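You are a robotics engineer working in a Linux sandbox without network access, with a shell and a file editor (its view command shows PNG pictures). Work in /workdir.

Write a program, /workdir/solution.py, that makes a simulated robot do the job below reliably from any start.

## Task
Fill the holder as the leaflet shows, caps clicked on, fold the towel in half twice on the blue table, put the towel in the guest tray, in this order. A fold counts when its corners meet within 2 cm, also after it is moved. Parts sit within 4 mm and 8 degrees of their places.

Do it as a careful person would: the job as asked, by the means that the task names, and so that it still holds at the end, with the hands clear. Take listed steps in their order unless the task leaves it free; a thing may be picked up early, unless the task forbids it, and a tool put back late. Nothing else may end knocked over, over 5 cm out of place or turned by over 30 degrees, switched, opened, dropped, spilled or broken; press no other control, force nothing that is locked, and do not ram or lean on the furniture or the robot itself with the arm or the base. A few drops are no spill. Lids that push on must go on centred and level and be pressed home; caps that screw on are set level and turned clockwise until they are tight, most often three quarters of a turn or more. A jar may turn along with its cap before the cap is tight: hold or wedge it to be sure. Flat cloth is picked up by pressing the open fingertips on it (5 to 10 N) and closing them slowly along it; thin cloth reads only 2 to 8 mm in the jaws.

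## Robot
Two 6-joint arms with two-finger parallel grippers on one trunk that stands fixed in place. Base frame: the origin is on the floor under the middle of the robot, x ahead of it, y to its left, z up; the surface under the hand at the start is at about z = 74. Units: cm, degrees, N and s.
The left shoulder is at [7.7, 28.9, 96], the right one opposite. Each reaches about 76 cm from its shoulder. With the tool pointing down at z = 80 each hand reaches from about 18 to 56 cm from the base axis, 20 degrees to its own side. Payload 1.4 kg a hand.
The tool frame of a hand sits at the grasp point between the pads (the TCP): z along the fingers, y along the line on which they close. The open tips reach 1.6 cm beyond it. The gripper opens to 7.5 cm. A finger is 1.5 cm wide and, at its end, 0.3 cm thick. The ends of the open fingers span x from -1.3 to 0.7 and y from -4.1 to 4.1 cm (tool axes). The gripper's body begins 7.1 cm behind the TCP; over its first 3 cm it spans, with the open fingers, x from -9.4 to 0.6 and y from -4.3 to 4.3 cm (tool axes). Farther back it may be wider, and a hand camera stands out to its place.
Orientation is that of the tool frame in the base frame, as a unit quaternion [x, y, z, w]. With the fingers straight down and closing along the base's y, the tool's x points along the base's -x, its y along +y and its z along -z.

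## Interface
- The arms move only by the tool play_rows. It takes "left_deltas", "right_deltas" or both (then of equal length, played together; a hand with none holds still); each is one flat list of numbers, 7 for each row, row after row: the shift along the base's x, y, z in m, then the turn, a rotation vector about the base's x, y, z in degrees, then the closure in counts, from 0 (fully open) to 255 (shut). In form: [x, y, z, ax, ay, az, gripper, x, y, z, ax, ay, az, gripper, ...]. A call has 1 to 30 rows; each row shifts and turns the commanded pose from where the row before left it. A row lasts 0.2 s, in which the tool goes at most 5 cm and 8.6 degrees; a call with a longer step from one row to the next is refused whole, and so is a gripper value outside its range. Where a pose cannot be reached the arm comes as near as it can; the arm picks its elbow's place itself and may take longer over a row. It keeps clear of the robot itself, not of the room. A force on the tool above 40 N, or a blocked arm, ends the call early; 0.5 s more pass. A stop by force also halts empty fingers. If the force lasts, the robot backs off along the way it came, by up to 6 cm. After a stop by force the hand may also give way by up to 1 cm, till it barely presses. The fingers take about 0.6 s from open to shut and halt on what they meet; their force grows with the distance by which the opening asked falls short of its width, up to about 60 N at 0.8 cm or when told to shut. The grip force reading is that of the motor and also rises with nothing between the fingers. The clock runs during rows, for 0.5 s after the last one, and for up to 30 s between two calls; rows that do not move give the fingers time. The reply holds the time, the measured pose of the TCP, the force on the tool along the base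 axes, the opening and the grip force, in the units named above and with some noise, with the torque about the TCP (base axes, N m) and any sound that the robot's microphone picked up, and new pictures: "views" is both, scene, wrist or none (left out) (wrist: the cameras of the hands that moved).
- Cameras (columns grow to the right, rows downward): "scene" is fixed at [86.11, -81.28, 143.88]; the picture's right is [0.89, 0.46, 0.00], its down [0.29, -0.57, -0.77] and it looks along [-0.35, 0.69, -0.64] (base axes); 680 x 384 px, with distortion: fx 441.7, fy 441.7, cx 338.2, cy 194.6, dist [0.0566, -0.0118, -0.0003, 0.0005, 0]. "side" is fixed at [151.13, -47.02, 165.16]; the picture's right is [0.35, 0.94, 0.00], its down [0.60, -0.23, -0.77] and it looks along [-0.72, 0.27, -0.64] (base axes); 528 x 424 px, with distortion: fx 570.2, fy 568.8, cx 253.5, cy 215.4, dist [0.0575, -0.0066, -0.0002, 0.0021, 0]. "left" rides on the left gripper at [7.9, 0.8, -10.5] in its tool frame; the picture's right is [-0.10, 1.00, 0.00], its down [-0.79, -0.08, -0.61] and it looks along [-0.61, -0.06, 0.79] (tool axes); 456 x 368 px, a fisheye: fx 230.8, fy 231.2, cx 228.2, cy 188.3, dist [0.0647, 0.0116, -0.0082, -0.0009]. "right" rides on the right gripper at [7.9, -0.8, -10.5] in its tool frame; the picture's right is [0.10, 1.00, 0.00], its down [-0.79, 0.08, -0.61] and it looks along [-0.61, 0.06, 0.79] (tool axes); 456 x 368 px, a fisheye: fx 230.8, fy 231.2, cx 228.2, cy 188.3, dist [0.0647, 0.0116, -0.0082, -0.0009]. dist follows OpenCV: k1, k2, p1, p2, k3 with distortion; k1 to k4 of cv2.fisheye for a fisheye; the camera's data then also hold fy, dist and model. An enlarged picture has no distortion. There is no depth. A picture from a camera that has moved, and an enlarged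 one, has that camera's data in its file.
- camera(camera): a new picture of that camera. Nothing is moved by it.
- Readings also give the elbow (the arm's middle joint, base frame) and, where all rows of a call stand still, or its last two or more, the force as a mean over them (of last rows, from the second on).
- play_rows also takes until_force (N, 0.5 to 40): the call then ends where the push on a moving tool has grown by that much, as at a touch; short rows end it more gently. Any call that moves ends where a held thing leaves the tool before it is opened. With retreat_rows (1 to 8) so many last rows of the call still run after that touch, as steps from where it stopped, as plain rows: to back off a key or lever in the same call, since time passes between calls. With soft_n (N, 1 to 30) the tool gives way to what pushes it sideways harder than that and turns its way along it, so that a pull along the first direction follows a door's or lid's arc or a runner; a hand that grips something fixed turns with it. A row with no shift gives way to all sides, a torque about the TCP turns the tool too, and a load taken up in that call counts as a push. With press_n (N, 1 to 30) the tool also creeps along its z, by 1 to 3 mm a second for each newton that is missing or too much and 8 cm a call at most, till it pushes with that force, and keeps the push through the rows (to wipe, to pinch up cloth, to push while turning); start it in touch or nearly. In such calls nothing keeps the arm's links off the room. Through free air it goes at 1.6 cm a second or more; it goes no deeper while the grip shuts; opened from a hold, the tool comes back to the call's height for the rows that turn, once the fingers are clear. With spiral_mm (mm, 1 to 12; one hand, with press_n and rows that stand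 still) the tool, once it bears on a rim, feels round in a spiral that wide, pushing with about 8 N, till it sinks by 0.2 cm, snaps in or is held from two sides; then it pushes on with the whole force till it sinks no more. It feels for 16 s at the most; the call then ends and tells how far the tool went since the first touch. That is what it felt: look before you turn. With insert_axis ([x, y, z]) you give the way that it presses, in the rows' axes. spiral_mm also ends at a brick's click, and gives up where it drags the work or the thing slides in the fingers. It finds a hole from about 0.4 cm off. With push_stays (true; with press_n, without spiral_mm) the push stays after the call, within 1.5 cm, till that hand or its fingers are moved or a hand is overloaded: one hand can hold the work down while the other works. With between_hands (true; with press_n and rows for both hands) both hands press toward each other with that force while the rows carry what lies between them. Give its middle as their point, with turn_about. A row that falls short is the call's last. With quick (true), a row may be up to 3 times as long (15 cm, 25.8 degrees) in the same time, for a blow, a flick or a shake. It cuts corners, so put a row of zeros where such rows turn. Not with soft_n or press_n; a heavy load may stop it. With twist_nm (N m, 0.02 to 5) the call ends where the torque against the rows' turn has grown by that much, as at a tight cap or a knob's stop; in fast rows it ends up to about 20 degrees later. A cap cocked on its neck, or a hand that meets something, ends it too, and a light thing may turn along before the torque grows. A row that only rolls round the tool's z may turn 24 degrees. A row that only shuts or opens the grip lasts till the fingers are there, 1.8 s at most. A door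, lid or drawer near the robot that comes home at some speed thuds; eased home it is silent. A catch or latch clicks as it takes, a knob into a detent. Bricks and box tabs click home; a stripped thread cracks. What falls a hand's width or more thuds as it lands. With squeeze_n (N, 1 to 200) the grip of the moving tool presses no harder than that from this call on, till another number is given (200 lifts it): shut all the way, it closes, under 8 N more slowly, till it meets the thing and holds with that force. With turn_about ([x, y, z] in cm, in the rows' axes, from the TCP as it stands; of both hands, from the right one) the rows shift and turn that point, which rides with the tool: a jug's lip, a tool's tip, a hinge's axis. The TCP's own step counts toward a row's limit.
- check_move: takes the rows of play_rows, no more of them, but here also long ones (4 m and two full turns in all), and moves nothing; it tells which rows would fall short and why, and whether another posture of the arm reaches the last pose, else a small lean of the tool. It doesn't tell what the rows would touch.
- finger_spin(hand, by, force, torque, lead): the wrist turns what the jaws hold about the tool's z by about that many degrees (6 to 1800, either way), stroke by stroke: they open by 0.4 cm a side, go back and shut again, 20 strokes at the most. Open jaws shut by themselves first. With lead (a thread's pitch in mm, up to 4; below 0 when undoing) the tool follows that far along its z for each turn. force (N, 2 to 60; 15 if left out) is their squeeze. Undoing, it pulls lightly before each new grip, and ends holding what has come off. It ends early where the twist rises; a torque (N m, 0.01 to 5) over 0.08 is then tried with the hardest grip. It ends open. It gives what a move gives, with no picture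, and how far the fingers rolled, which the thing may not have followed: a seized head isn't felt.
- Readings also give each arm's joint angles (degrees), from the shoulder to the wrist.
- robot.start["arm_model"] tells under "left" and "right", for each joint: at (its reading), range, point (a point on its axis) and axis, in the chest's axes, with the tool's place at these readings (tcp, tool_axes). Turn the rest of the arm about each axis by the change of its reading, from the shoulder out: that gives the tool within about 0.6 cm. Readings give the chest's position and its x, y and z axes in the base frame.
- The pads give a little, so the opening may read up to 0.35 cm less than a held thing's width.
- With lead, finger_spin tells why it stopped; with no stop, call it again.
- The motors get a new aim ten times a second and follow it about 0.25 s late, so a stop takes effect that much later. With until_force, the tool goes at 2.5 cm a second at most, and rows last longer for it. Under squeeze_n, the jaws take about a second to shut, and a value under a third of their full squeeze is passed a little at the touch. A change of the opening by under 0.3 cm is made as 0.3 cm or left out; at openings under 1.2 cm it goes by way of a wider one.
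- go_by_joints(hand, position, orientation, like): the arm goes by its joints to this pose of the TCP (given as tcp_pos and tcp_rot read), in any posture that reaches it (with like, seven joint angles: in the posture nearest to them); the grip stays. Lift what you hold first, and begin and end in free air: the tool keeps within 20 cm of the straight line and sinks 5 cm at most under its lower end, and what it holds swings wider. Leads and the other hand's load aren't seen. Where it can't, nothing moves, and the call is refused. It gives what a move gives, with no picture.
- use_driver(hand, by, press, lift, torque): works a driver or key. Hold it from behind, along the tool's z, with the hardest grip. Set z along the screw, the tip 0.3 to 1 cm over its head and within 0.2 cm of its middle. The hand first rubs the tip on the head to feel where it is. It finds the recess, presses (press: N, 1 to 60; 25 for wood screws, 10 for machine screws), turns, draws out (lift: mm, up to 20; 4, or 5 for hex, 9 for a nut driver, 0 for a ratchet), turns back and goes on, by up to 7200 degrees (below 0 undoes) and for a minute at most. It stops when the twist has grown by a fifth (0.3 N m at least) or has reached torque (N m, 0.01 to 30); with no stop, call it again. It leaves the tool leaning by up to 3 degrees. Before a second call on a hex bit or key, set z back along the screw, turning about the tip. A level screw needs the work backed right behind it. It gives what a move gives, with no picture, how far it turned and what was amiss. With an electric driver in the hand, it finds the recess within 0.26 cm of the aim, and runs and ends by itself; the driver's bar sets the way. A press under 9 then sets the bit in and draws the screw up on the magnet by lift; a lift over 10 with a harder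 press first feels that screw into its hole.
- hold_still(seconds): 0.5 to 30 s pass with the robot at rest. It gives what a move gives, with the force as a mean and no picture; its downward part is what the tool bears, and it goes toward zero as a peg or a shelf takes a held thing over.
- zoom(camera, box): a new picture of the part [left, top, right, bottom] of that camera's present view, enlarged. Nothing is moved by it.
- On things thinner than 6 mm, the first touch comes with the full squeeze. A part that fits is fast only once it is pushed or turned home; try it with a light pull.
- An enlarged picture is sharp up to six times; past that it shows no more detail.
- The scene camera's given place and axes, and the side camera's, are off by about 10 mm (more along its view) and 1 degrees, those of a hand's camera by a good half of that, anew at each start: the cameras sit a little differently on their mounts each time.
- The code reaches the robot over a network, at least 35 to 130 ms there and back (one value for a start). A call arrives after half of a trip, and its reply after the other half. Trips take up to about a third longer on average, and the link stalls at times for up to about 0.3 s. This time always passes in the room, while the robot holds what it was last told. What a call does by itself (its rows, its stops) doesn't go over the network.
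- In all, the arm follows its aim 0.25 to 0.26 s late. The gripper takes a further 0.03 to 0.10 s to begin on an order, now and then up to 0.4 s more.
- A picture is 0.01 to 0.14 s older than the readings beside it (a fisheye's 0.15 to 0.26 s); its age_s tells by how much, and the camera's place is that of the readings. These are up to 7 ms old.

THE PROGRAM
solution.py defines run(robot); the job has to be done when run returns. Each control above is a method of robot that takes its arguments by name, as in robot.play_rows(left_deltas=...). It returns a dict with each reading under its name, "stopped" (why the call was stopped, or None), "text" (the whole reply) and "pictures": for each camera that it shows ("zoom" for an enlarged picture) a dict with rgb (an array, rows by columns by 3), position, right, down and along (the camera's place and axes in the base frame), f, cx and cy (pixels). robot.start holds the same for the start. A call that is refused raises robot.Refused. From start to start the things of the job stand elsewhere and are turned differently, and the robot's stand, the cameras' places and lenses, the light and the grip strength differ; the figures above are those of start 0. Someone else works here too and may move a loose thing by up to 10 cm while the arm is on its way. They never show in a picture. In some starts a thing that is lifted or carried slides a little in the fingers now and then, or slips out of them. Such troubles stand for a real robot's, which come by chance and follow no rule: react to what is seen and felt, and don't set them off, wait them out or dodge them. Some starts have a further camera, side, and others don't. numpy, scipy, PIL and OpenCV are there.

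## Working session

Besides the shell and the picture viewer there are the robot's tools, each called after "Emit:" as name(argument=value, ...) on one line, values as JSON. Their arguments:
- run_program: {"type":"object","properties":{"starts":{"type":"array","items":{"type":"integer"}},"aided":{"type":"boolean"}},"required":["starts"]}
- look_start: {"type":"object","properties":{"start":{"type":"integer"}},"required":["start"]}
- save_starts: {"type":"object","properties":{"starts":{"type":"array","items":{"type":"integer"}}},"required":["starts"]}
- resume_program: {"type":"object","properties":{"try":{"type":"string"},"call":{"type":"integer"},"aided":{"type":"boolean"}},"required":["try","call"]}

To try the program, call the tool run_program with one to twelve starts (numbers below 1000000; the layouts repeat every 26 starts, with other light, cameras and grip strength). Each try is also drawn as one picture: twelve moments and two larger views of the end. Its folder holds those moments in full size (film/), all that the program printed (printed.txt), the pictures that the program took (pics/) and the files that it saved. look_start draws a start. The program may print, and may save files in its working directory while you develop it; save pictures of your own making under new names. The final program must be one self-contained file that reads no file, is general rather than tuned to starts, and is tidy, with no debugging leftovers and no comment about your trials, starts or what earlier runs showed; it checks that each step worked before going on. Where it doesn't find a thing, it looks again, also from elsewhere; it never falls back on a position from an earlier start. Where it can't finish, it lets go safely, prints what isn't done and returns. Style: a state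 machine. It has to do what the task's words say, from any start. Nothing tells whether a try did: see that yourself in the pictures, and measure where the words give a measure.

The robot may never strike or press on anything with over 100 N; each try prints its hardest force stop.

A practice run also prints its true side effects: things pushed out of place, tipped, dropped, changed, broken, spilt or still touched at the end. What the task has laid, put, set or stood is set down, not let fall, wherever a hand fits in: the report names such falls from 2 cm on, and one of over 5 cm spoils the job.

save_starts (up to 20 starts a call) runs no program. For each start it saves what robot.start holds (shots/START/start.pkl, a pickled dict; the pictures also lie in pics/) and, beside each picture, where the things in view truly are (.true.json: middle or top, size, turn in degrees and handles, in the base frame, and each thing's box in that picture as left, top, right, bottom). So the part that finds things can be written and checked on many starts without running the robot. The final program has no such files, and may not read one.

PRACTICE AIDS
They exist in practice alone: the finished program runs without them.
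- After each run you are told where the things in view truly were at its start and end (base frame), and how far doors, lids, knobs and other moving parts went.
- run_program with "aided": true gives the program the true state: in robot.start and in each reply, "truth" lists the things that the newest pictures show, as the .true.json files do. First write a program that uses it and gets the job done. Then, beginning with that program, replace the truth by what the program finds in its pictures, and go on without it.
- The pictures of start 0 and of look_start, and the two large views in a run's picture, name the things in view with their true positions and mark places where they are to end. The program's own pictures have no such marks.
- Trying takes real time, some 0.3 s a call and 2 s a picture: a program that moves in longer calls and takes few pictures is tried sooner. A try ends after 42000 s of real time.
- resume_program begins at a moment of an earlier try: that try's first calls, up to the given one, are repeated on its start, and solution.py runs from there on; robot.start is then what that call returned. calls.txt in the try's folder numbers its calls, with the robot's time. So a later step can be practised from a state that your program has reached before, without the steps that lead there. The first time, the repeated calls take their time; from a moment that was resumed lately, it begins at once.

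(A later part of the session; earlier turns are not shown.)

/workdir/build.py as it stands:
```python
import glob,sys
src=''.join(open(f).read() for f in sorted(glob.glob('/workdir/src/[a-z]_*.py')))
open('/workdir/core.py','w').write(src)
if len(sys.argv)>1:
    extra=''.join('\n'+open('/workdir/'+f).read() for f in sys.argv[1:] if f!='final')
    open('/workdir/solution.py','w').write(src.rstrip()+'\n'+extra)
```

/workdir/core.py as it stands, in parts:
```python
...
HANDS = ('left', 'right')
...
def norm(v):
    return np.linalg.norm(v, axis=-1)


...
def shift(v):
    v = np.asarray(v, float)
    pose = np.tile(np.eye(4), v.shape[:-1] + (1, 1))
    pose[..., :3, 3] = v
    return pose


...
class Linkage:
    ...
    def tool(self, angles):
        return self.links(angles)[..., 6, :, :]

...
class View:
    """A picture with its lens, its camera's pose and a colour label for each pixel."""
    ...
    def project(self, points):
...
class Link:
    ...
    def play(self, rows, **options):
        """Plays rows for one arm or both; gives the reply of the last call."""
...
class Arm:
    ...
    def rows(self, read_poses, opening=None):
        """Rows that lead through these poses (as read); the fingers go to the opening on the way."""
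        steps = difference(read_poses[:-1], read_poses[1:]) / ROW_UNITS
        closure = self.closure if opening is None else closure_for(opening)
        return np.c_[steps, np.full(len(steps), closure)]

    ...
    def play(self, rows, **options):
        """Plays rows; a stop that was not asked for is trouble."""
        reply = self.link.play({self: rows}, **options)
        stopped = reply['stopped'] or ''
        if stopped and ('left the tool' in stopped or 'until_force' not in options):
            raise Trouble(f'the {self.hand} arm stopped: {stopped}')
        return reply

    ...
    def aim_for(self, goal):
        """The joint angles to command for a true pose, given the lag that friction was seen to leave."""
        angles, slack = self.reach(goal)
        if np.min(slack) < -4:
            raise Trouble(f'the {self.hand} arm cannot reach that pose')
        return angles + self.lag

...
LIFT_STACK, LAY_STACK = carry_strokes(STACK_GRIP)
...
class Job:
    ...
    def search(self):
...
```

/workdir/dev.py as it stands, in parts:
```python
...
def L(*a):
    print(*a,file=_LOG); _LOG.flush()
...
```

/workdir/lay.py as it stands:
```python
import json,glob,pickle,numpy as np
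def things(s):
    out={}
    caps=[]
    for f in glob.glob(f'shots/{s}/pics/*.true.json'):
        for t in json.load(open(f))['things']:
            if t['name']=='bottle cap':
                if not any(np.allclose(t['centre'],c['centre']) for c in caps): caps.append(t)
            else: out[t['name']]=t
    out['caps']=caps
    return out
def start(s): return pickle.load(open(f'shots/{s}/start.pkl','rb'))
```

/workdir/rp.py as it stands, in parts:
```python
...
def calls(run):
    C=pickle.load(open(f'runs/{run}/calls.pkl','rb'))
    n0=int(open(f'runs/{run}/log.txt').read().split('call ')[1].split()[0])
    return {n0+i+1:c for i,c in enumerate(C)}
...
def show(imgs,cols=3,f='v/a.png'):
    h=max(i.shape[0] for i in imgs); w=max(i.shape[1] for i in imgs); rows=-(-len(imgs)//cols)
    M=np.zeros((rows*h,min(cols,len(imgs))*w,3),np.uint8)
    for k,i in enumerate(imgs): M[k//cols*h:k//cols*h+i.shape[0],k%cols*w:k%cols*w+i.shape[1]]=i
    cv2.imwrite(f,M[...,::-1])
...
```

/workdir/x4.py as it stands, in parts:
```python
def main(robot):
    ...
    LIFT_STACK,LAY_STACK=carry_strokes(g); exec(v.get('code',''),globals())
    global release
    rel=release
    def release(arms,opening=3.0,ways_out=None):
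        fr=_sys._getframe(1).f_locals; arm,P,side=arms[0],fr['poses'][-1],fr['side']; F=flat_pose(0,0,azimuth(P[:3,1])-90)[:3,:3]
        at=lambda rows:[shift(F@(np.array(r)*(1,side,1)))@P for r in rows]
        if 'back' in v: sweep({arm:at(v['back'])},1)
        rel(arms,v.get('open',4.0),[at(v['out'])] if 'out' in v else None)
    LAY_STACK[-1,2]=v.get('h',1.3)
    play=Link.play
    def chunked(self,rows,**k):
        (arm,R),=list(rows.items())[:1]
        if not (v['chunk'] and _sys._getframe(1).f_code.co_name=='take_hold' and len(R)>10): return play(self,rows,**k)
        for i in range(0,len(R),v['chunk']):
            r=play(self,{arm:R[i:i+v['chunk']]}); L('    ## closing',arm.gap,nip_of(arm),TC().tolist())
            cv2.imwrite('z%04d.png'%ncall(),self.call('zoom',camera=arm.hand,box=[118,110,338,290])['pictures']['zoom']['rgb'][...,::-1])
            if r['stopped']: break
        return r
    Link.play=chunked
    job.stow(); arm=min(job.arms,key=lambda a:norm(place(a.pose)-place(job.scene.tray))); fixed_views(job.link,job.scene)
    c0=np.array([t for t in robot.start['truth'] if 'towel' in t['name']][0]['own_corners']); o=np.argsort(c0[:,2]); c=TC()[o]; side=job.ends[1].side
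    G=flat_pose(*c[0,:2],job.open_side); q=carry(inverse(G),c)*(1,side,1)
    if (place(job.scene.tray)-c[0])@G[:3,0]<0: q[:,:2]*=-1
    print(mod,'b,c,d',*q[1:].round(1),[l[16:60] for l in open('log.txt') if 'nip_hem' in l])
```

```bash
cd /workdir; python q24.py 072 073 074; grep -h -E "take_hold>chunked|nip_hem|release>release" runs/07[234]*/log.txt | cut -c1-200
```

```text
runs/072_start168
   351 hover>approach>chu [-3.2  2.7 -3.1] [-3.3  3.0 -2.6] [-2.9  3.1 -1.9] [-3.0  1.8 -1.0] 7.46 z 77.4
   353 take_hold>take_hol [-2.1  2.3 -1.2] [-2.1  2.6 -0.7] [-2.1  2.9  0.6] [-2.0  0.5  3.3] 1.14 z 75.5
   356 sweep>sweep>chunke [-1.5  3.2 -1.6] [-2.5  2.7 -0.9] [-2.4  2.8  0.6] [-2.2  0.2  2.7] 1.08 z 98.3
   358 sweep>sweep>chunke [-1.9  2.2 -2.6] [-3.2  2.0 -1.8] [-3.3  2.3 -1.0] [-3.5  1.1  1.8] 0.97 z 97.2
   363 sweep>sweep>chunke [-3.1  2.1 -1.2] [-3.2  2.2  0.1] [-3.3  2.2  1.0] [-3.3  0.3  3.0] 0.93 z 77.3
   365 release>release>ch [-3.5  1.4 -1.5] [-3.3  2.3 -1.3] [-3.4  3.0 -0.1] [-3.8  0.9  2.2] 4.02 z 76.3
runs/073_start180
   406 hover>approach>chu [-4.2  3.6 -3.2] [-4.1  3.9 -2.7] [-4.1  4.0 -1.8] [-3.5  3.0 -1.3] 7.5 z 77.5
   408 take_hold>take_hol [-2.7  2.7 -0.8] [-2.5  3.0  0.6] [-2.8  3.8  2.3] [-3.4  2.7  3.3] 1.05 z 75.3
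   411 sweep>sweep>chunke [-1.0  4.7 -1.7] [-1.8  3.9 -0.4] [-2.2  4.2  1.8] [-2.8  2.9  2.6] 0.99 z 98.5
   413 sweep>sweep>chunke [-1.8  3.3 -2.9] [-1.8  3.1 -2.1] [-3.2  3.9  0.2] [-4.0  2.3  2.0] 0.96 z 98.7
   418 sweep>sweep>chunke [-2.8  2.4 -2.9] [-1.3  3.0 -1.2] [-2.6  2.8  1.9] [-3.1  1.2  3.1] 0.96 z 77.7
   420 release>release>ch [-3.6  1.3 -2.2] [-2.8  3.1 -1.9] [-3.8  3.2 -1.0] [-3.1  2.6  0.8] 4.03 z 77.0
runs/074_start180
   406 hover>approach>chu [-4.2  3.7 -3.1] [-4.1  4.0 -2.6] [-4.1  4.1 -1.7] [-3.5  3.1 -1.2] 7.5 z 77.4
   408 take_hold>take_hol [-2.8  2.9 -0.5] [-2.7  3.5 -0.2] [-2.7  4.2 -0.1] [-3.1  2.9  3.4] 1.02 z 75.4
   411 sweep>sweep>chunke [-2.5  3.5 -1.4] [-2.4  4.0 -1.2] [-2.4  4.7 -1.1] [-2.8  2.7  2.7] 0.99 z 98.3
   413 sweep>sweep>chunke [-3.5  2.6 -3.0] [-2.7  3.1 -3.1] [-3.8  3.4 -1.3] [-3.9  2.2  2.0] 0.96 z 98.5
   418 sweep>sweep>chunke [-2.9  2.2 -2.1] [-1.5  2.7 -2.9] [-2.7  3.2  0.0] [-2.9  1.1  3.0] 0.96 z 77.8
   420 release>release>ch [-3.2  1.5 -1.3] [-2.8  2.4 -2.0] [-3.4  2.8  0.9] [-2.8  1.7  2.3] 4.0 z 77.0
352 t569 take_hold>take_hold>chunked 6 {'squeeze_n': 200} r [33.69 -6.58 76.9 ] F[-0.4  2.1  8.1] gap 7.43/0.0 
353 t573 take_hold>take_hold>chunked 16  r [32.82 -9.29 76.77] F[-1.7 -1.  13.6] gap 1.14/50.1 
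      nip_hem ## op 7.4 right calls 6 gap 1.14 50.1 stray [0.  0.1] nip [ 5.  -0.5  0.2] tilt 12 side -1 {0: [1.5, 1.5, 0.8], 1: [1.5, 1.8, 2.1], 2: [1.5, -0.6, 4.8], 3: [1.5, 1.2, 0.3]}
365 t596 release>release>chunked 6  r [ 48.   -36.86  77.81] F[ 0.3 -0.7  0.3] gap 4.02/0.4 
407 t692 take_hold>take_hold>chunked 6 {'squeeze_n': 200} r [29.39 -8.61 76.82] F[ 1.   2.4 13.5] gap 7.47/0.2 
408 t696 take_hold>take_hold>chunked 16  r [ 29.36 -11.75  76.59] F[ 0.8 -0.1 13. ] gap 1.05/51.1 
      nip_hem ## op 7.4 right calls 6 gap 1.05 51.1 stray [0.1 0.2] nip [ 5.  -0.4  0.1] tilt -2 side -1 {0: [3.0, 1.3, 0.5], 1: [2.3, 1.3, 4.6], 2: [3.0, 2.4, 3.6], 3: [3.2, 1.6, 1.9]}
420 t715 release>release>chunked 6  r [ 30.69 -29.64  78.46] F[ 0.1 -0.5  0.2] gap 4.03/0.4 
407 t692 take_hold>take_hold>chunked 6 {'squeeze_n': 200} r [29.23 -8.48 76.74] F[0.8 2.  9.3] gap 7.47/0.2 
408 t696 take_hold>take_hold>chunked 16  r [ 29.09 -10.78  76.68] F[ 0.6 -1.5 14.1] gap 1.02/53.3 
      nip_hem ## op 7.4 right calls 6 gap 1.02 53.3 stray [-0.1  0.2] nip [ 4.7 -1.3  0.1] tilt -3 side -1 {0: [2.6, 0.5, 0.9], 1: [2.3, 0.5, 4.8], 2: [2.7, 1.8, 1.3], 3: [2.7, 1.1, 1.2]}
420 t715 release>release>chunked 6  r [ 30.61 -29.56  78.44] F[ 0.4 -0.4  0.3] gap 4.0/0.5 
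```

```bash
cd /workdir && cat > q25.py <<'E'
"""crops round the true corners in hand pictures: q25.py RUN:CALL..."""
import pickle,sys,glob,cv2,numpy as np
from rp import *
ims=[]
for a in sys.argv[1:]:
    r,n=a.split(':'); r=glob.glob(f'runs/{r}*')[0]; C=pickle.load(open(r+'/calls.pkl','rb')); n0=int(next(l for l in open(r+'/log.txt') if l[:1].isdigit()).split()[0]); k=0
    for n in range(int(n),n0+len(C)):
        c=C[n-n0]
        if c[0]=='camera' and c[1]['camera'] in HANDS:
            cam=c[1]['camera']; p=dict(c[2]['pictures'][cam]); p['rgb']=cv2.imread(f'{r}/my/{n:03d}_{cam}.png')[...,::-1].copy(); v=View(p)
            t=np.array([t for t in c[2]['truth'] if 'towel' in t['name']][0]['own_corners']); x,y=v.project(t.mean(0))
            ims.append(cv2.resize(cv2.getRectSubPix(p['rgb'],(150,150),(float(x),float(y)+25)),None,fx=3,fy=3,interpolation=cv2.INTER_CUBIC)); k+=1
            if k==2: break
show(ims,4)
E
python q25.py 064_start180:420 064_start168:366 064_start170:799 064_start184:376
```

```text
(no output)
```

View /workdir/v/a.png

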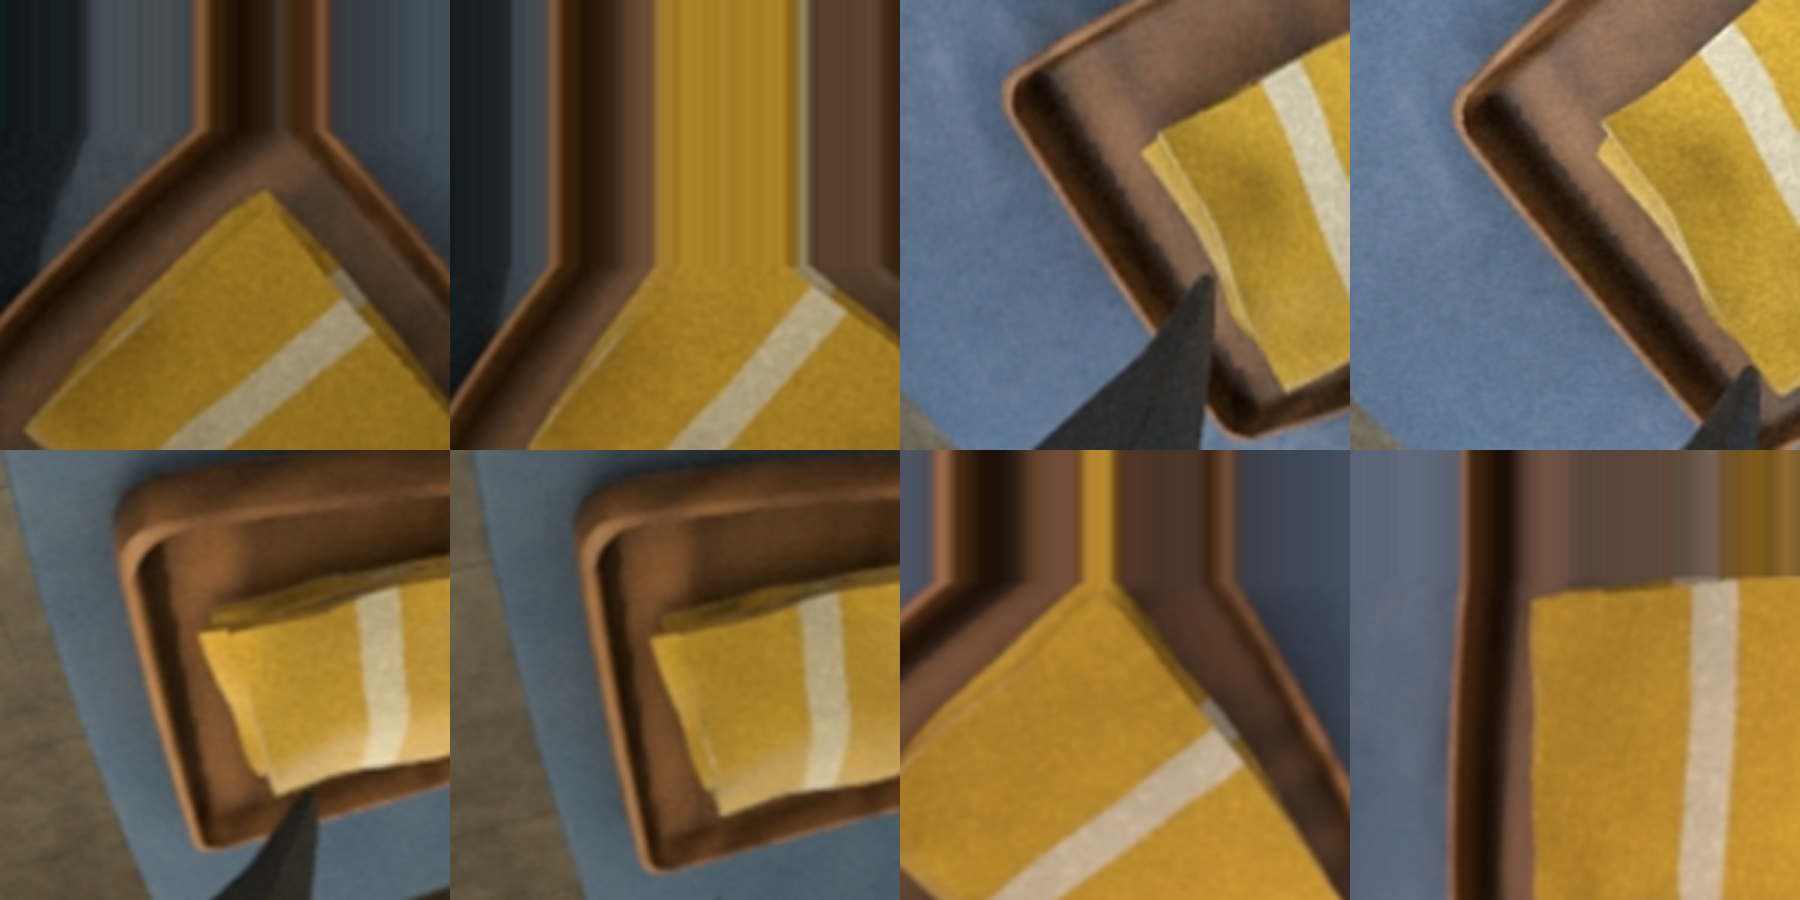

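```bash
cd /workdir && python - <<'E'
s=open('x4.py').read()
s=s.replace("        rel(arms,v.get","""        if 'peel' in v:
            G=np.linspace(1.1,v['peel'],11); y=P[:3,1]*side; Q=[shift((g-1.1)/2*y*(v.get('k',1),v.get('k',1),-1))@P for g in G]
            arm.link.play({arm:arm.rows(np.concatenate([[arm.command],arm.linkage.tool(arm.aim_for(np.array(Q[:1]+Q)))]),np.r_[G[1:],G[-1],G[-1]])}); v['open']=v['peel']
        rel(arms,v.get""")
s=s.replace("    LAY_STACK[-1,2]=","    LAY_STACK[:,3]=np.linspace(35,v.get('down',26),8); LAY_STACK[-1,2]=")
s=s.replace("    print(mod,","""    print('sum %.1f worst %.1f'%(q[1,1]+q[2,1]-q[3,1],norm((q-np.roll(q,1,0))[:,:2]).max()),mod,""")
s=s.replace("[l[16:60] for l","[l.split()[9] for l")
open('x4.py','w').write(s)
E
printf '168 op=7.4,drag=.2,lean=32,peel=5.5\n168 op=7.4,drag=.2,lean=40,carry=40,down=40,press=12,rest=.3\n180 op=7.4,drag=.2,lean=32,peel=5.5\n180 op=7.4,drag=.2,lean=40,carry=40,down=40,press=12,rest=.3\n' > variants.txt && python build.py dev.py x4.py
```

```text
(no output)
```

Emit:
resume_program(try="064_start168", call=343, aided=true)

```text
start 168: the program ran to its end; ended at 597 s after 27 calls; force stops 1, the hardest at 55 N; side effects: none; picture: runs/075_start168/film.png
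truly, at the start (base frame, cm): mini shampoo bottle middle [34.0, 12.3, 77.6], turned -83.0 degrees; mini hair oil bottle middle [62.5, 10.0, 77.6], turned -25.0 degrees; mini body wash bottle middle [35.3, 3.7, 77.6], turned -104.0 degrees; mini lotion bottle middle [36.0, 24.3, 77.6], turned 137.0 degrees; talc shaker middle [65.3, 26.3, 77.3], turned -29.0 degrees; bottle cap middle [44.5, 16.1, 74.8], turned -129.0 degrees; bottle cap middle [39.1, 11.9, 74.8], turned -66.0 degrees; bottle cap middle [45.8, 22.8, 74.8], turned -29.0 degrees; bottle cap middle [51.4, 7.2, 74.8], turned 155.0 degrees; towel middle [40.3, -18.8, 76.5], its own corners [[37.4, -9.5, 74.3], [36.5, -22.6, 74.3], [43.6, -33.6, 77.6], [44.5, -9.0, 74.3]], 25% lying open; blue table top [59.0, -12.0, 74.0], turned -90.0 degrees; tray top [55.1, -38.5, 74.5], turned -92.0 degrees; bottle holder middle [57.5, -12.0, 75.2], turned -90.0 degrees; guest tray middle [55.1, -38.5, 75.4], turned -92.0 degrees
truly, at the end (base frame, cm): mini shampoo bottle middle [57.5, -0.9, 78.4], turned -83.0 degrees; mini hair oil bottle middle [57.4, -6.4, 78.4], turned -56.0 degrees; mini body wash bottle middle [57.6, -11.9, 78.4], turned -104.0 degrees; mini lotion bottle middle [57.6, -17.7, 78.4], turned 60.0 degrees; talc shaker middle [57.4, -23.3, 78.1], turned -97.0 degrees; bottle cap middle [57.4, -6.4, 81.9], turned -169.0 degrees; bottle cap middle [57.6, -17.7, 81.9], turned -104.0 degrees; bottle cap middle [57.5, -0.9, 81.9], turned -49.0 degrees; bottle cap middle [57.6, -11.9, 81.9], turned 136.0 degrees; towel middle [53.5, -38.9, 75.7], its own corners [[43.6, -33.6, 74.8], [43.4, -34.0, 75.4], [44.8, -33.1, 77.3], [44.8, -34.8, 74.8]], 26% lying open; blue table top [59.0, -12.0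, 74.0], turned -90.0 degrees; tray top [55.1, -38.5, 74.5], turned -92.0 degrees; guest tray middle [55.1, -38.5, 75.4], turned -92.0 degrees; bottle holder middle [57.5, -12.0, 75.2], turned -90.0 degrees; leaflet middle [82.1, -22.2, 87.3], turned -94.0 degrees
sum 2.6 worst 1.7 {'op': 7.4, 'drag': 0.2, 'lean': 32, 'peel': 5.5} b,c,d [-1.2  1.2  0.8] [-0.8  1.4  1.4] [-1.7  0.1  3.3] ['48.2']
```

Emit:
resume_program(try="064_start168", call=343, aided=true)

```text
start 168: the program ran to its end; ended at 599 s after 25 calls; force stops 0; side effects: none; picture: runs/076_start168/film.png
truly, at the start (base frame, cm): mini shampoo bottle middle [34.0, 12.3, 77.6], turned -83.0 degrees; mini hair oil bottle middle [62.5, 10.0, 77.6], turned -25.0 degrees; mini body wash bottle middle [35.3, 3.7, 77.6], turned -104.0 degrees; mini lotion bottle middle [36.0, 24.3, 77.6], turned 137.0 degrees; talc shaker middle [65.3, 26.3, 77.3], turned -29.0 degrees; bottle cap middle [44.5, 16.1, 74.8], turned -129.0 degrees; bottle cap middle [39.1, 11.9, 74.8], turned -66.0 degrees; bottle cap middle [45.8, 22.8, 74.8], turned -29.0 degrees; bottle cap middle [51.4, 7.2, 74.8], turned 155.0 degrees; towel middle [40.3, -18.8, 76.5], its own corners [[37.4, -9.5, 74.3], [36.5, -22.6, 74.3], [43.6, -33.6, 77.6], [44.5, -9.0, 74.3]], 25% lying open; blue table top [59.0, -12.0, 74.0], turned -90.0 degrees; tray top [55.1, -38.5, 74.5], turned -92.0 degrees; bottle holder middle [57.5, -12.0, 75.2], turned -90.0 degrees; guest tray middle [55.1, -38.5, 75.4], turned -92.0 degrees
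truly, at the end (base frame, cm): mini shampoo bottle middle [57.5, -0.9, 78.4], turned -83.0 degrees; mini hair oil bottle middle [57.4, -6.4, 78.4], turned -56.0 degrees; mini body wash bottle middle [57.6, -11.9, 78.4], turned -104.0 degrees; mini lotion bottle middle [57.6, -17.7, 78.4], turned 60.0 degrees; talc shaker middle [57.4, -23.3, 78.1], turned -97.0 degrees; bottle cap middle [57.4, -6.4, 81.9], turned -169.0 degrees; bottle cap middle [57.6, -17.7, 81.9], turned -104.0 degrees; bottle cap middle [57.5, -0.9, 81.9], turned -49.0 degrees; bottle cap middle [57.6, -11.9, 81.9], turned 136.0 degrees; towel middle [53.6, -38.9, 75.7], its own corners [[44.1, -32.2, 75.2], [44.4, -32.4, 75.9], [46.0, -32.2, 77.0], [45.0, -31.5, 74.8]], 26% lying open; blue table top [59.0, -12.0, 74.0], turned -90.0 degrees; tray top [55.1, -38.5, 74.5], turned -92.0 degrees; guest tray middle [55.1, -38.5, 75.4], turned -92.0 degrees; bottle holder middle [57.5, -12.0, 75.2], turned -90.0 degrees; leaflet middle [82.1, -22.2, 87.3], turned -94.0 degrees
sum 2.4 worst 1.6 {'op': 7.4, 'drag': 0.2, 'lean': 40, 'carry': 40, 'down': 40, 'press': 12, 'rest': 0.3} b,c,d [0.8 0.8 1.2] [0.9 0.5 1.9] [ 0.6 -1.   3. ] ['50.0']
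```

Emit:
resume_program(try="064_start180", call=398, aided=true)

```text
start 180: the program ran to its end; ended at 720 s after 26 calls; force stops 0; side effects: none; picture: runs/077_start180/film.png
truly, at the start (base frame, cm): mini shampoo bottle middle [36.0, 27.1, 77.6], turned -161.0 degrees; mini hair oil bottle middle [55.2, 32.0, 77.6], turned 50.0 degrees; mini body wash bottle middle [47.2, 36.0, 77.6], turned -162.0 degrees; mini lotion bottle middle [24.9, 16.7, 77.6], turned 35.0 degrees; talc shaker middle [39.7, 17.7, 77.3], turned 35.0 degrees; bottle cap middle [28.6, 31.1, 74.8], turned 89.0 degrees; bottle cap middle [39.4, 36.9, 74.8], turned 35.0 degrees; bottle cap middle [33.8, 20.6, 74.8], turned -89.0 degrees; towel middle [34.3, 1.2, 76.4], its own corners [[33.6, 10.9, 74.3], [30.6, -2.7, 74.3], [28.6, -3.2, 76.9], [39.6, 12.1, 74.8]], 23% lying open; blue table top [49.0, -2.0, 74.0], turned -90.0 degrees; tray top [35.8, -34.6, 74.5], turned -117.0 degrees; bottle holder middle [47.5, -2.0, 75.2], turned -90.0 degrees; guest tray middle [35.8, -34.6, 75.4], turned -117.0 degrees; leaflet middle [70.6, -12.7, 87.3], turned -86.0 degrees
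truly, at the end (base frame, cm): mini shampoo bottle middle [47.5, 9.3, 78.4], turned 117.0 degrees; mini hair oil bottle middle [47.4, 3.7, 78.4], turned -14.0 degrees; mini body wash bottle middle [47.6, -2.0, 78.4], turned 121.0 degrees; mini lotion bottle middle [47.6, -7.6, 78.4], turned 25.0 degrees; talc shaker middle [47.4, -13.2, 78.1], turned 2.0 degrees; bottle cap middle [47.4, 3.7, 81.9], turned 99.0 degrees; bottle cap middle [47.6, -2.0, 81.9], turned -14.0 degrees; bottle cap middle [47.5, 9.3, 81.9], turned 164.0 degrees; bottle cap middle [47.6, -7.6, 81.9], turned -112.0 degrees; towel middle [35.7, -34.2, 75.8], its own corners [[30.4, -25.9, 74.8], [29.6, -25.1, 77.4], [29.5, -24.5, 75.5], [28.8, -25.3, 74.8]], 26% lying open; blue table top [49.0, -2.0, 74.0], turned -90.0 degrees; tray top [35.8, -34.6, 74.5], turned -117.0 degrees; guest tray middle [35.8, -34.6, 75.4], turned -117.0 degrees; bottle holder middle [47.5, -2.0, 75.2], turned -90.0 degrees; leaflet middle [70.6, -12.7, 87.3], turned -86.0 degrees
sum 2.1 worst 1.7 {'op': 7.4, 'drag': 0.2, 'lean': 32, 'peel': 5.5} b,c,d [0.2 1.7 0.8] [-0.8  1.4  1.5] [-0.3  1.1  3.4] ['52.6']
```

Emit:
resume_program(try="064_start180", call=398, aided=true)

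```text
start 180: the program ran to its end; ended at 718 s after 25 calls; force stops 0; side effects: none; picture: runs/078_start180/film.png
truly, at the start (base frame, cm): mini shampoo bottle middle [36.0, 27.1, 77.6], turned -161.0 degrees; mini hair oil bottle middle [55.2, 32.0, 77.6], turned 50.0 degrees; mini body wash bottle middle [47.2, 36.0, 77.6], turned -162.0 degrees; mini lotion bottle middle [24.9, 16.7, 77.6], turned 35.0 degrees; talc shaker middle [39.7, 17.7, 77.3], turned 35.0 degrees; bottle cap middle [28.6, 31.1, 74.8], turned 89.0 degrees; bottle cap middle [39.4, 36.9, 74.8], turned 35.0 degrees; bottle cap middle [33.8, 20.6, 74.8], turned -89.0 degrees; towel middle [34.3, 1.2, 76.4], its own corners [[33.6, 10.9, 74.3], [30.6, -2.7, 74.3], [28.6, -3.2, 76.9], [39.6, 12.1, 74.8]], 23% lying open; blue table top [49.0, -2.0, 74.0], turned -90.0 degrees; tray top [35.8, -34.6, 74.5], turned -117.0 degrees; bottle holder middle [47.5, -2.0, 75.2], turned -90.0 degrees; guest tray middle [35.8, -34.6, 75.4], turned -117.0 degrees; leaflet middle [70.6, -12.7, 87.3], turned -86.0 degrees
truly, at the end (base frame, cm): mini shampoo bottle middle [47.5, 9.3, 78.4], turned 117.0 degrees; mini hair oil bottle middle [47.4, 3.7, 78.4], turned -14.0 degrees; mini body wash bottle middle [47.6, -2.0, 78.4], turned 121.0 degrees; mini lotion bottle middle [47.6, -7.6, 78.4], turned 25.0 degrees; talc shaker middle [47.4, -13.2, 78.1], turned 2.0 degrees; bottle cap middle [47.4, 3.7, 81.9], turned 99.0 degrees; bottle cap middle [47.6, -2.0, 81.9], turned -14.0 degrees; bottle cap middle [47.5, 9.3, 81.9], turned 164.0 degrees; bottle cap middle [47.6, -7.6, 81.9], turned -112.0 degrees; towel middle [36.2, -33.5, 75.7], its own corners [[30.6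, -24.3, 74.8], [29.6, -24.8, 76.5], [29.7, -24.0, 75.9], [29.5, -24.1, 74.8]], 26% lying open; blue table top [49.0, -2.0, 74.0], turned -90.0 degrees; tray top [35.8, -34.6, 74.5], turned -117.0 degrees; guest tray middle [35.8, -34.6, 75.4], turned -117.0 degrees; bottle holder middle [47.5, -2.0, 75.2], turned -90.0 degrees; leaflet middle [70.6, -12.7, 87.3], turned -86.0 degrees
sum 1.3 worst 1.1 {'op': 7.4, 'drag': 0.2, 'lean': 40, 'carry': 40, 'down': 40, 'press': 12, 'rest': 0.3} b,c,d [0.3 1.1 0.8] [0.1 0.9 1.9] [0.9 0.7 2.5] ['53.2']
```

```bash
cd /workdir; grep -h -E "take_hold>chunked 16|nip_hem" runs/07[5678]*/log.txt | cut -c1-200
```

```text
353 t572 take_hold>take_hold>chunked 16  r [33.2  -8.15 77.16] F[-0.8 -1.   6.2] gap 1.46/21.3 stopped in row 13 (right hand): the force on the tool passed its limit at 5
      nip_hem ## op 7.4 right calls 7 gap 1.23 48.2 stray [0.  0.2] nip [ 5.1 -1.8  0.6] tilt 12 side -1 {0: [2.0, 0.8, 1.2], 1: [1.7, -0.1, 2.5], 2: [1.0, -1.0, 5.2], 3: [3.1, 0.5, 0.5]}
353 t573 take_hold>take_hold>chunked 16  r [33.15 -7.33 76.37] F[ -5.5 -12.   26.4] gap 1.19/50.0 
      nip_hem ## op 7.4 right calls 6 gap 1.19 50.0 stray [-0.1  0.3] nip [ 4.6 -2.7 -0.2] tilt 11 side -1 {0: [1.5, -0.1, 0.7], 1: [1.3, 0.3, 1.5], 2: [0.8, -1.2, 5.1], 3: [2.1, 0.0, 0.2]}
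408 t696 take_hold>take_hold>chunked 16  r [28.99 -8.5  76.76] F[ 0.4 -4.6 13.9] gap 1.05/52.6 
      nip_hem ## op 7.4 right calls 6 gap 1.05 52.6 stray [0.  0.2] nip [ 4.7 -3.5  0.1] tilt -3 side -1 {0: [2.5, -1.7, 1.3], 1: [2.2, -1.8, 4.8], 2: [2.6, -0.4, 1.9], 3: [2.5, -1.2, 1.7]}
408 t697 take_hold>take_hold>chunked 16  r [29.16 -9.1  76.4 ] F[ 0.9 -5.2 17.3] gap 1.24/53.2 
      nip_hem ## op 7.4 right calls 6 gap 1.24 53.2 stray [-0.1  0.1] nip [ 4.9 -3.1 -0.2] tilt -2 side -1 {0: [3.1, 0.1, 0.3], 1: [2.4, -1.1, 4.9], 2: [2.5, 0.6, 2.1], 3: [3.0, 0.5, 0.7]}
```

```bash
cd /workdir && python - <<'E'
import pickle,glob,re
for r in sorted(glob.glob('runs/06[34]_*')):
    C=pickle.load(open(r+'/calls.pkl','rb')); L={int(l.split()[0]):l for l in open(r+'/log.txt') if l[:1].isdigit()}
    for i,c in enumerate(C):
        s=c[2].get('stopped') or ''
        m=re.search(r'limit at ([\d.]+)',s)
        if m and float(m.group(1))>35: print(r[5:],i+1,L[i+1].split()[2],m.group(1))
E
cat mjall mj.py; grep -h "release>release" runs/070*/log.txt; python - <<'E'
import pickle
C=pickle.load(open('/workdir/runs/070_start168/calls.pkl','rb'))
print(C[369-344][2]['text'][:900]); print(C[369-344][1])
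E
```

```text
064_start168 353 take_stack>take_hold>take_hold 40
064_start170 460 spread_out>take_hold>take_hold 46
064_start170 503 spread_out>take_hold>take_hold 59
064_start170 587 spread_out>take_hold>take_hold 44
064_start170 629 spread_out>take_hold>take_hold 48
064_start170 683 spread_out>take_hold>take_hold 52
064_start175 413 fold_across>take_hold>take_hold 40
064_start175 443 take_stack>take_hold>take_hold 40
064_start175 631 take_stack>take_hold>take_hold 40
064_start178 414 take_stack>take_hold>take_hold 40
064_start186 462 spread_out>take_hold>take_hold 40
064_start189 363 take_stack>take_hold>take_hold 40
#!/bin/bash
cd /workdir; python build.py; (python mj.py 0 2 4 6 8 10 12 14 16 18 20 22 24 > /tmp/a.txt & python mj.py 1 3 5 7 9 11 13 15 17 19 21 23 25 > /tmp/b.txt; wait); sort -n /tmp/a.txt /tmp/b.txt
from rp import *
import time
def mockjob(s):
    class F:
        class Refused(Exception): pass
        start=lay.start(s)
    job=Job(F()); sc=job.scene; T=lay.things(s); t=T['blue table']; W=flat_pose(*t['top'][:2],t['yaw'])
    sc.table=W@shift([0,-35.5,0]); sc.holder_mark=sc.calibration.add_landmark(*carry(W,[0,-1.5,0])[:2],t['yaw'])
    sc.tray=flat_pose(*T['tray']['top'][:2],T['tray']['yaw']); sc.leaflet=W@shift([0,5,0])
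    for k in BOTTLES: th=sc.add(k,sc.hole(k),5); th.seated=th.capped=True
    return job,W
if __name__=='__main__':
  for s in map(int,sys.argv[1:]):
    job,W=mockjob(s); arms=job.arms; t0=time.time(); f=lambda F:(place(F)[:2].round(0),'un',carry(inverse(W),place(F))[:2].round(1),round(wrap(azimuth(F[:3,0])-azimuth(W[:3,1]))))
    try: S,d=spreading_site(arms); print(s,"spread",*f(S)[1:],d,end=" ")
    except Trouble as e: print(s,e,end=' | ')
    try:
        F,sd=folding_site(arms); t1=time.time(); cs=Corner.pair(F); c1=[cheapest(hem_course(a,g,(c,FIRST_FOLD)) for g in (1,-1)) for a,c in zip(arms,cs)]; c0=[cheapest(hem_course(a,g,(p,PEEL),(c,FIRST_FOLD)) for g in (1,-1)) for a,p,c in zip(arms,Corner.pair(S),cs)]; print([round(c.cost,1) for c in c0],feasible(c0),end=' '); fl,en=cs[::sd]
        print('fold',*f(F),sd,[(round(c.cost,1),c.facing) for c in c1],'flip',[round(Course.along(a,5,(fl,SECOND_FOLD)).cost,1) for a in arms],end=' ')
        for a in arms:
            B=Berth(a,-sd); c=Course.along(a,7,(en,LIFT_STACK)).costs+B.costs; k=c.argmin()
            if c[k]<99: print(a.hand[0],round(c[k],1),TILTS[k],end=' ')
        print('%.0fs'%(t1-t0))
    except Trouble as e: print(e,[(a.hand[0],sd,round(Berth(a,sd).costs.min(),1)) for a in arms for sd in(1,-1)])
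369 t592 release>release>chunked 6  r [ 50.27 -38.04  78.72] F[-0.3  0.   0.6] gap 1.11/32.1  right hand out of reach, approached as far as the arm can: row 1 (row 1: the arm can't tak
time_s: 592.5
left_tcp_pos: [19.88, 48.9, 100.08]
left_tcp_rot: [-0.439, 0.894, 0.044, 0.078]
left_wrist_force: [-0.1, 0.5, 0.9]
left_mean force: [0.03, -0.32, -0.07]
left_ft_torque: [0.02, 0.01, -0.01]
left_finger_gap: 3.03
left_finger_force: 0.2
left_joint angles: [-53.2, -7.9, 0.0, 106.2, 71.4, 90.4, -0.9]
left_elbow: [5.01, 28.71, 122.1]
right_tcp_pos: [50.27, -38.04, 78.72]
right_tcp_rot: [0.725, 0.659, 0.054, 0.193]
right_wrist_force: [-0.3, 0.0, 0.6]
right_mean force: [-0.53, -0.13, 0.75]
right_ft_torque: [0.02, -0.1, 0.03]
right_finger_gap: 1.11
right_finger_force: 32.1
right_joint angles: [-13.0, 34.6, 0.0, 108.7, 14.7, 97.5, 81.0]
right_elbow: [22.59, -33.81, 117.71]
right hand out of reach, approached as far as the arm can: row 1 (row 1: the arm can't take that pose from this posture; short by 0.0 cm and 3.0 degrees)
right joints allow a turn about the tool's z of: [30.0, -210
{'right_deltas': [0.0, 0.0, 0.0, 0.0, 0.0, 0.0, 232.33333333333334, 0.0, 0.0, 0.0, 0.0, 0.0, 0.0, 209.66666666666666, 0.0, 0.0, 0.0, 0.0, 0.0, 0.0, 187.0, 0.0, 0.0, 0.0, 0.0, 0.0, 0.0, 164.33333333333331, 0.0, 0.0, 0.0, 0.0, 0.0, 0.0, 141.66666666666666, 0.0, 0.0, 0.0, 0.0, 0.0, 0.0, 119.0]}
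```

```bash
cd /workdir && grep -E "^36[4-9]|^370" runs/070*/log.txt | cut -c1-250; grep -E "^65[3-6]" runs/064_start180/log.txt | cut -c1-250; python - <<'E'
import pickle,glob,re
for r in sorted(glob.glob('/workdir/runs/06[34]_*'))+['/workdir/runs/070_start168']:
    C=pickle.load(open(r+'/calls.pkl','rb')); L=[l for l in open(r+'/log.txt') if l[:1].isdigit()]
    t=0
    for i,c in enumerate(C):
        if 'out of reach' in c[2]['text']:
            n=len([v for k,v in c[1].items() if 'deltas' in k][0])//7
            print(r[14:],L[i].split()[0],L[i].split()[2],n,'dt %.1f'%(c[2]['time_s']-t),c[2]['stopped'],[l for l in c[2]['text'].split('\n') if 'out of reach' in l][0][55:260])
        t=c[2].get('time_s',t)
E
```

```text
364 t589 sweep>sweep>chunked 21  r [ 49.05 -37.38  78.28] F[-1.3 -0.9  2.1] gap 1.07/41.8 
365 zoom side [301, 279, 406, 384] lay_stack>sweep>film
366 zoom side [304, 278, 404, 378] release>sweep>film
367 t591 sweep>sweep>chunked 3  r [ 49.8  -38.11  78.14] F[-1.6  2.1  4.3] gap 1.07/41.8 
368 zoom side [306, 280, 410, 384] release>sweep>film
369 t592 release>release>chunked 6  r [ 50.27 -38.04  78.72] F[-0.3  0.   0.6] gap 1.11/32.1  right hand out of reach, approached as far as the arm can: row 1 (row 1: the arm can't tak
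370 t595 rise>line>chunked 8  r [ 49.54 -38.45  85.09] F[ 0.4  0.4 -0.4] gap 4.01/0.0 
653 t1197 lay_stack>sweep>sweep 21  r [ 31.95 -31.24  78.69] F[-1.5 -1.8  4.9] gap 1.02/50.0 
654 zoom side [293, 171, 363, 240] lay_stack>sweep>film
655 t1199 lay_stack>release>release 6  r [ 32.48 -31.37  79.05] F[-0.3 -0.3  1.8] gap 1.12/31.8  right hand out of reach, approached as far as the arm can: row 1 (row 1: the arm can't tak
656 t1202 release>rise>line 9  r [ 32.64 -31.4   86.87] F[ 0.  -1.2 -0.1] gap 4.0/0.2 
064_start170 386 hover>travel>pass_through 20 dt 5.0 None n: row 18 (row 18: the arm would meet the other arm; short by 2.6 cm and 3.0 degrees)
064_start170 387 hover>travel>line 5 dt 0.8 None n: row 1 (row 1: the arm would meet the other arm; short by 1.0 cm and 2.0 degrees)
064_start170 389 take_hold>hover>line 4 dt 0.9 None n: row 1 (row 1: the arm would meet the other arm; short by 1.3 cm and 2.0 degrees)
064_start170 390 take_hold>hover>approach 4 dt 1.2 None n: row 3 (row 3: the arm would meet the other arm; short by 1.2 cm and 1.0 degrees)
064_start170 416 hover>travel>pass_through 20 dt 4.9 None n: row 18 (row 18: the arm would meet the other arm; short by 2.2 cm and 3.0 degrees)
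064_start170 417 hover>travel>line 4 dt 0.8 None n: row 1 (row 1: the arm would meet the other arm; short by 1.3 cm and 2.0 degrees)
064_start170 419 take_hold>hover>line 4 dt 1.0 None n: row 1 (row 1: the arm would meet the other arm; short by 1.2 cm and 2.0 degrees)
064_start170 420 take_hold>hover>approach 4 dt 1.2 None n: row 3 (row 3: the arm would meet the other arm; short by 1.1 cm and 1.0 degrees)
064_start180 655 lay_stack>release>release 6 dt 2.0 None an: row 1 (row 1: the arm can't take that pose from this posture; short by 0.0 cm and 4.0 degrees)
064_start186 436 lay_out>sweep>sweep 4 dt 1.6 None n: row 4 (row 4: the arm would meet the other arm; short by 0.6 cm and 1.0 degrees)
070_start168 369 release>release>chunked 6 dt 1.9 None an: row 1 (row 1: the arm can't take that pose from this posture; short by 0.0 cm and 3.0 degrees)
```

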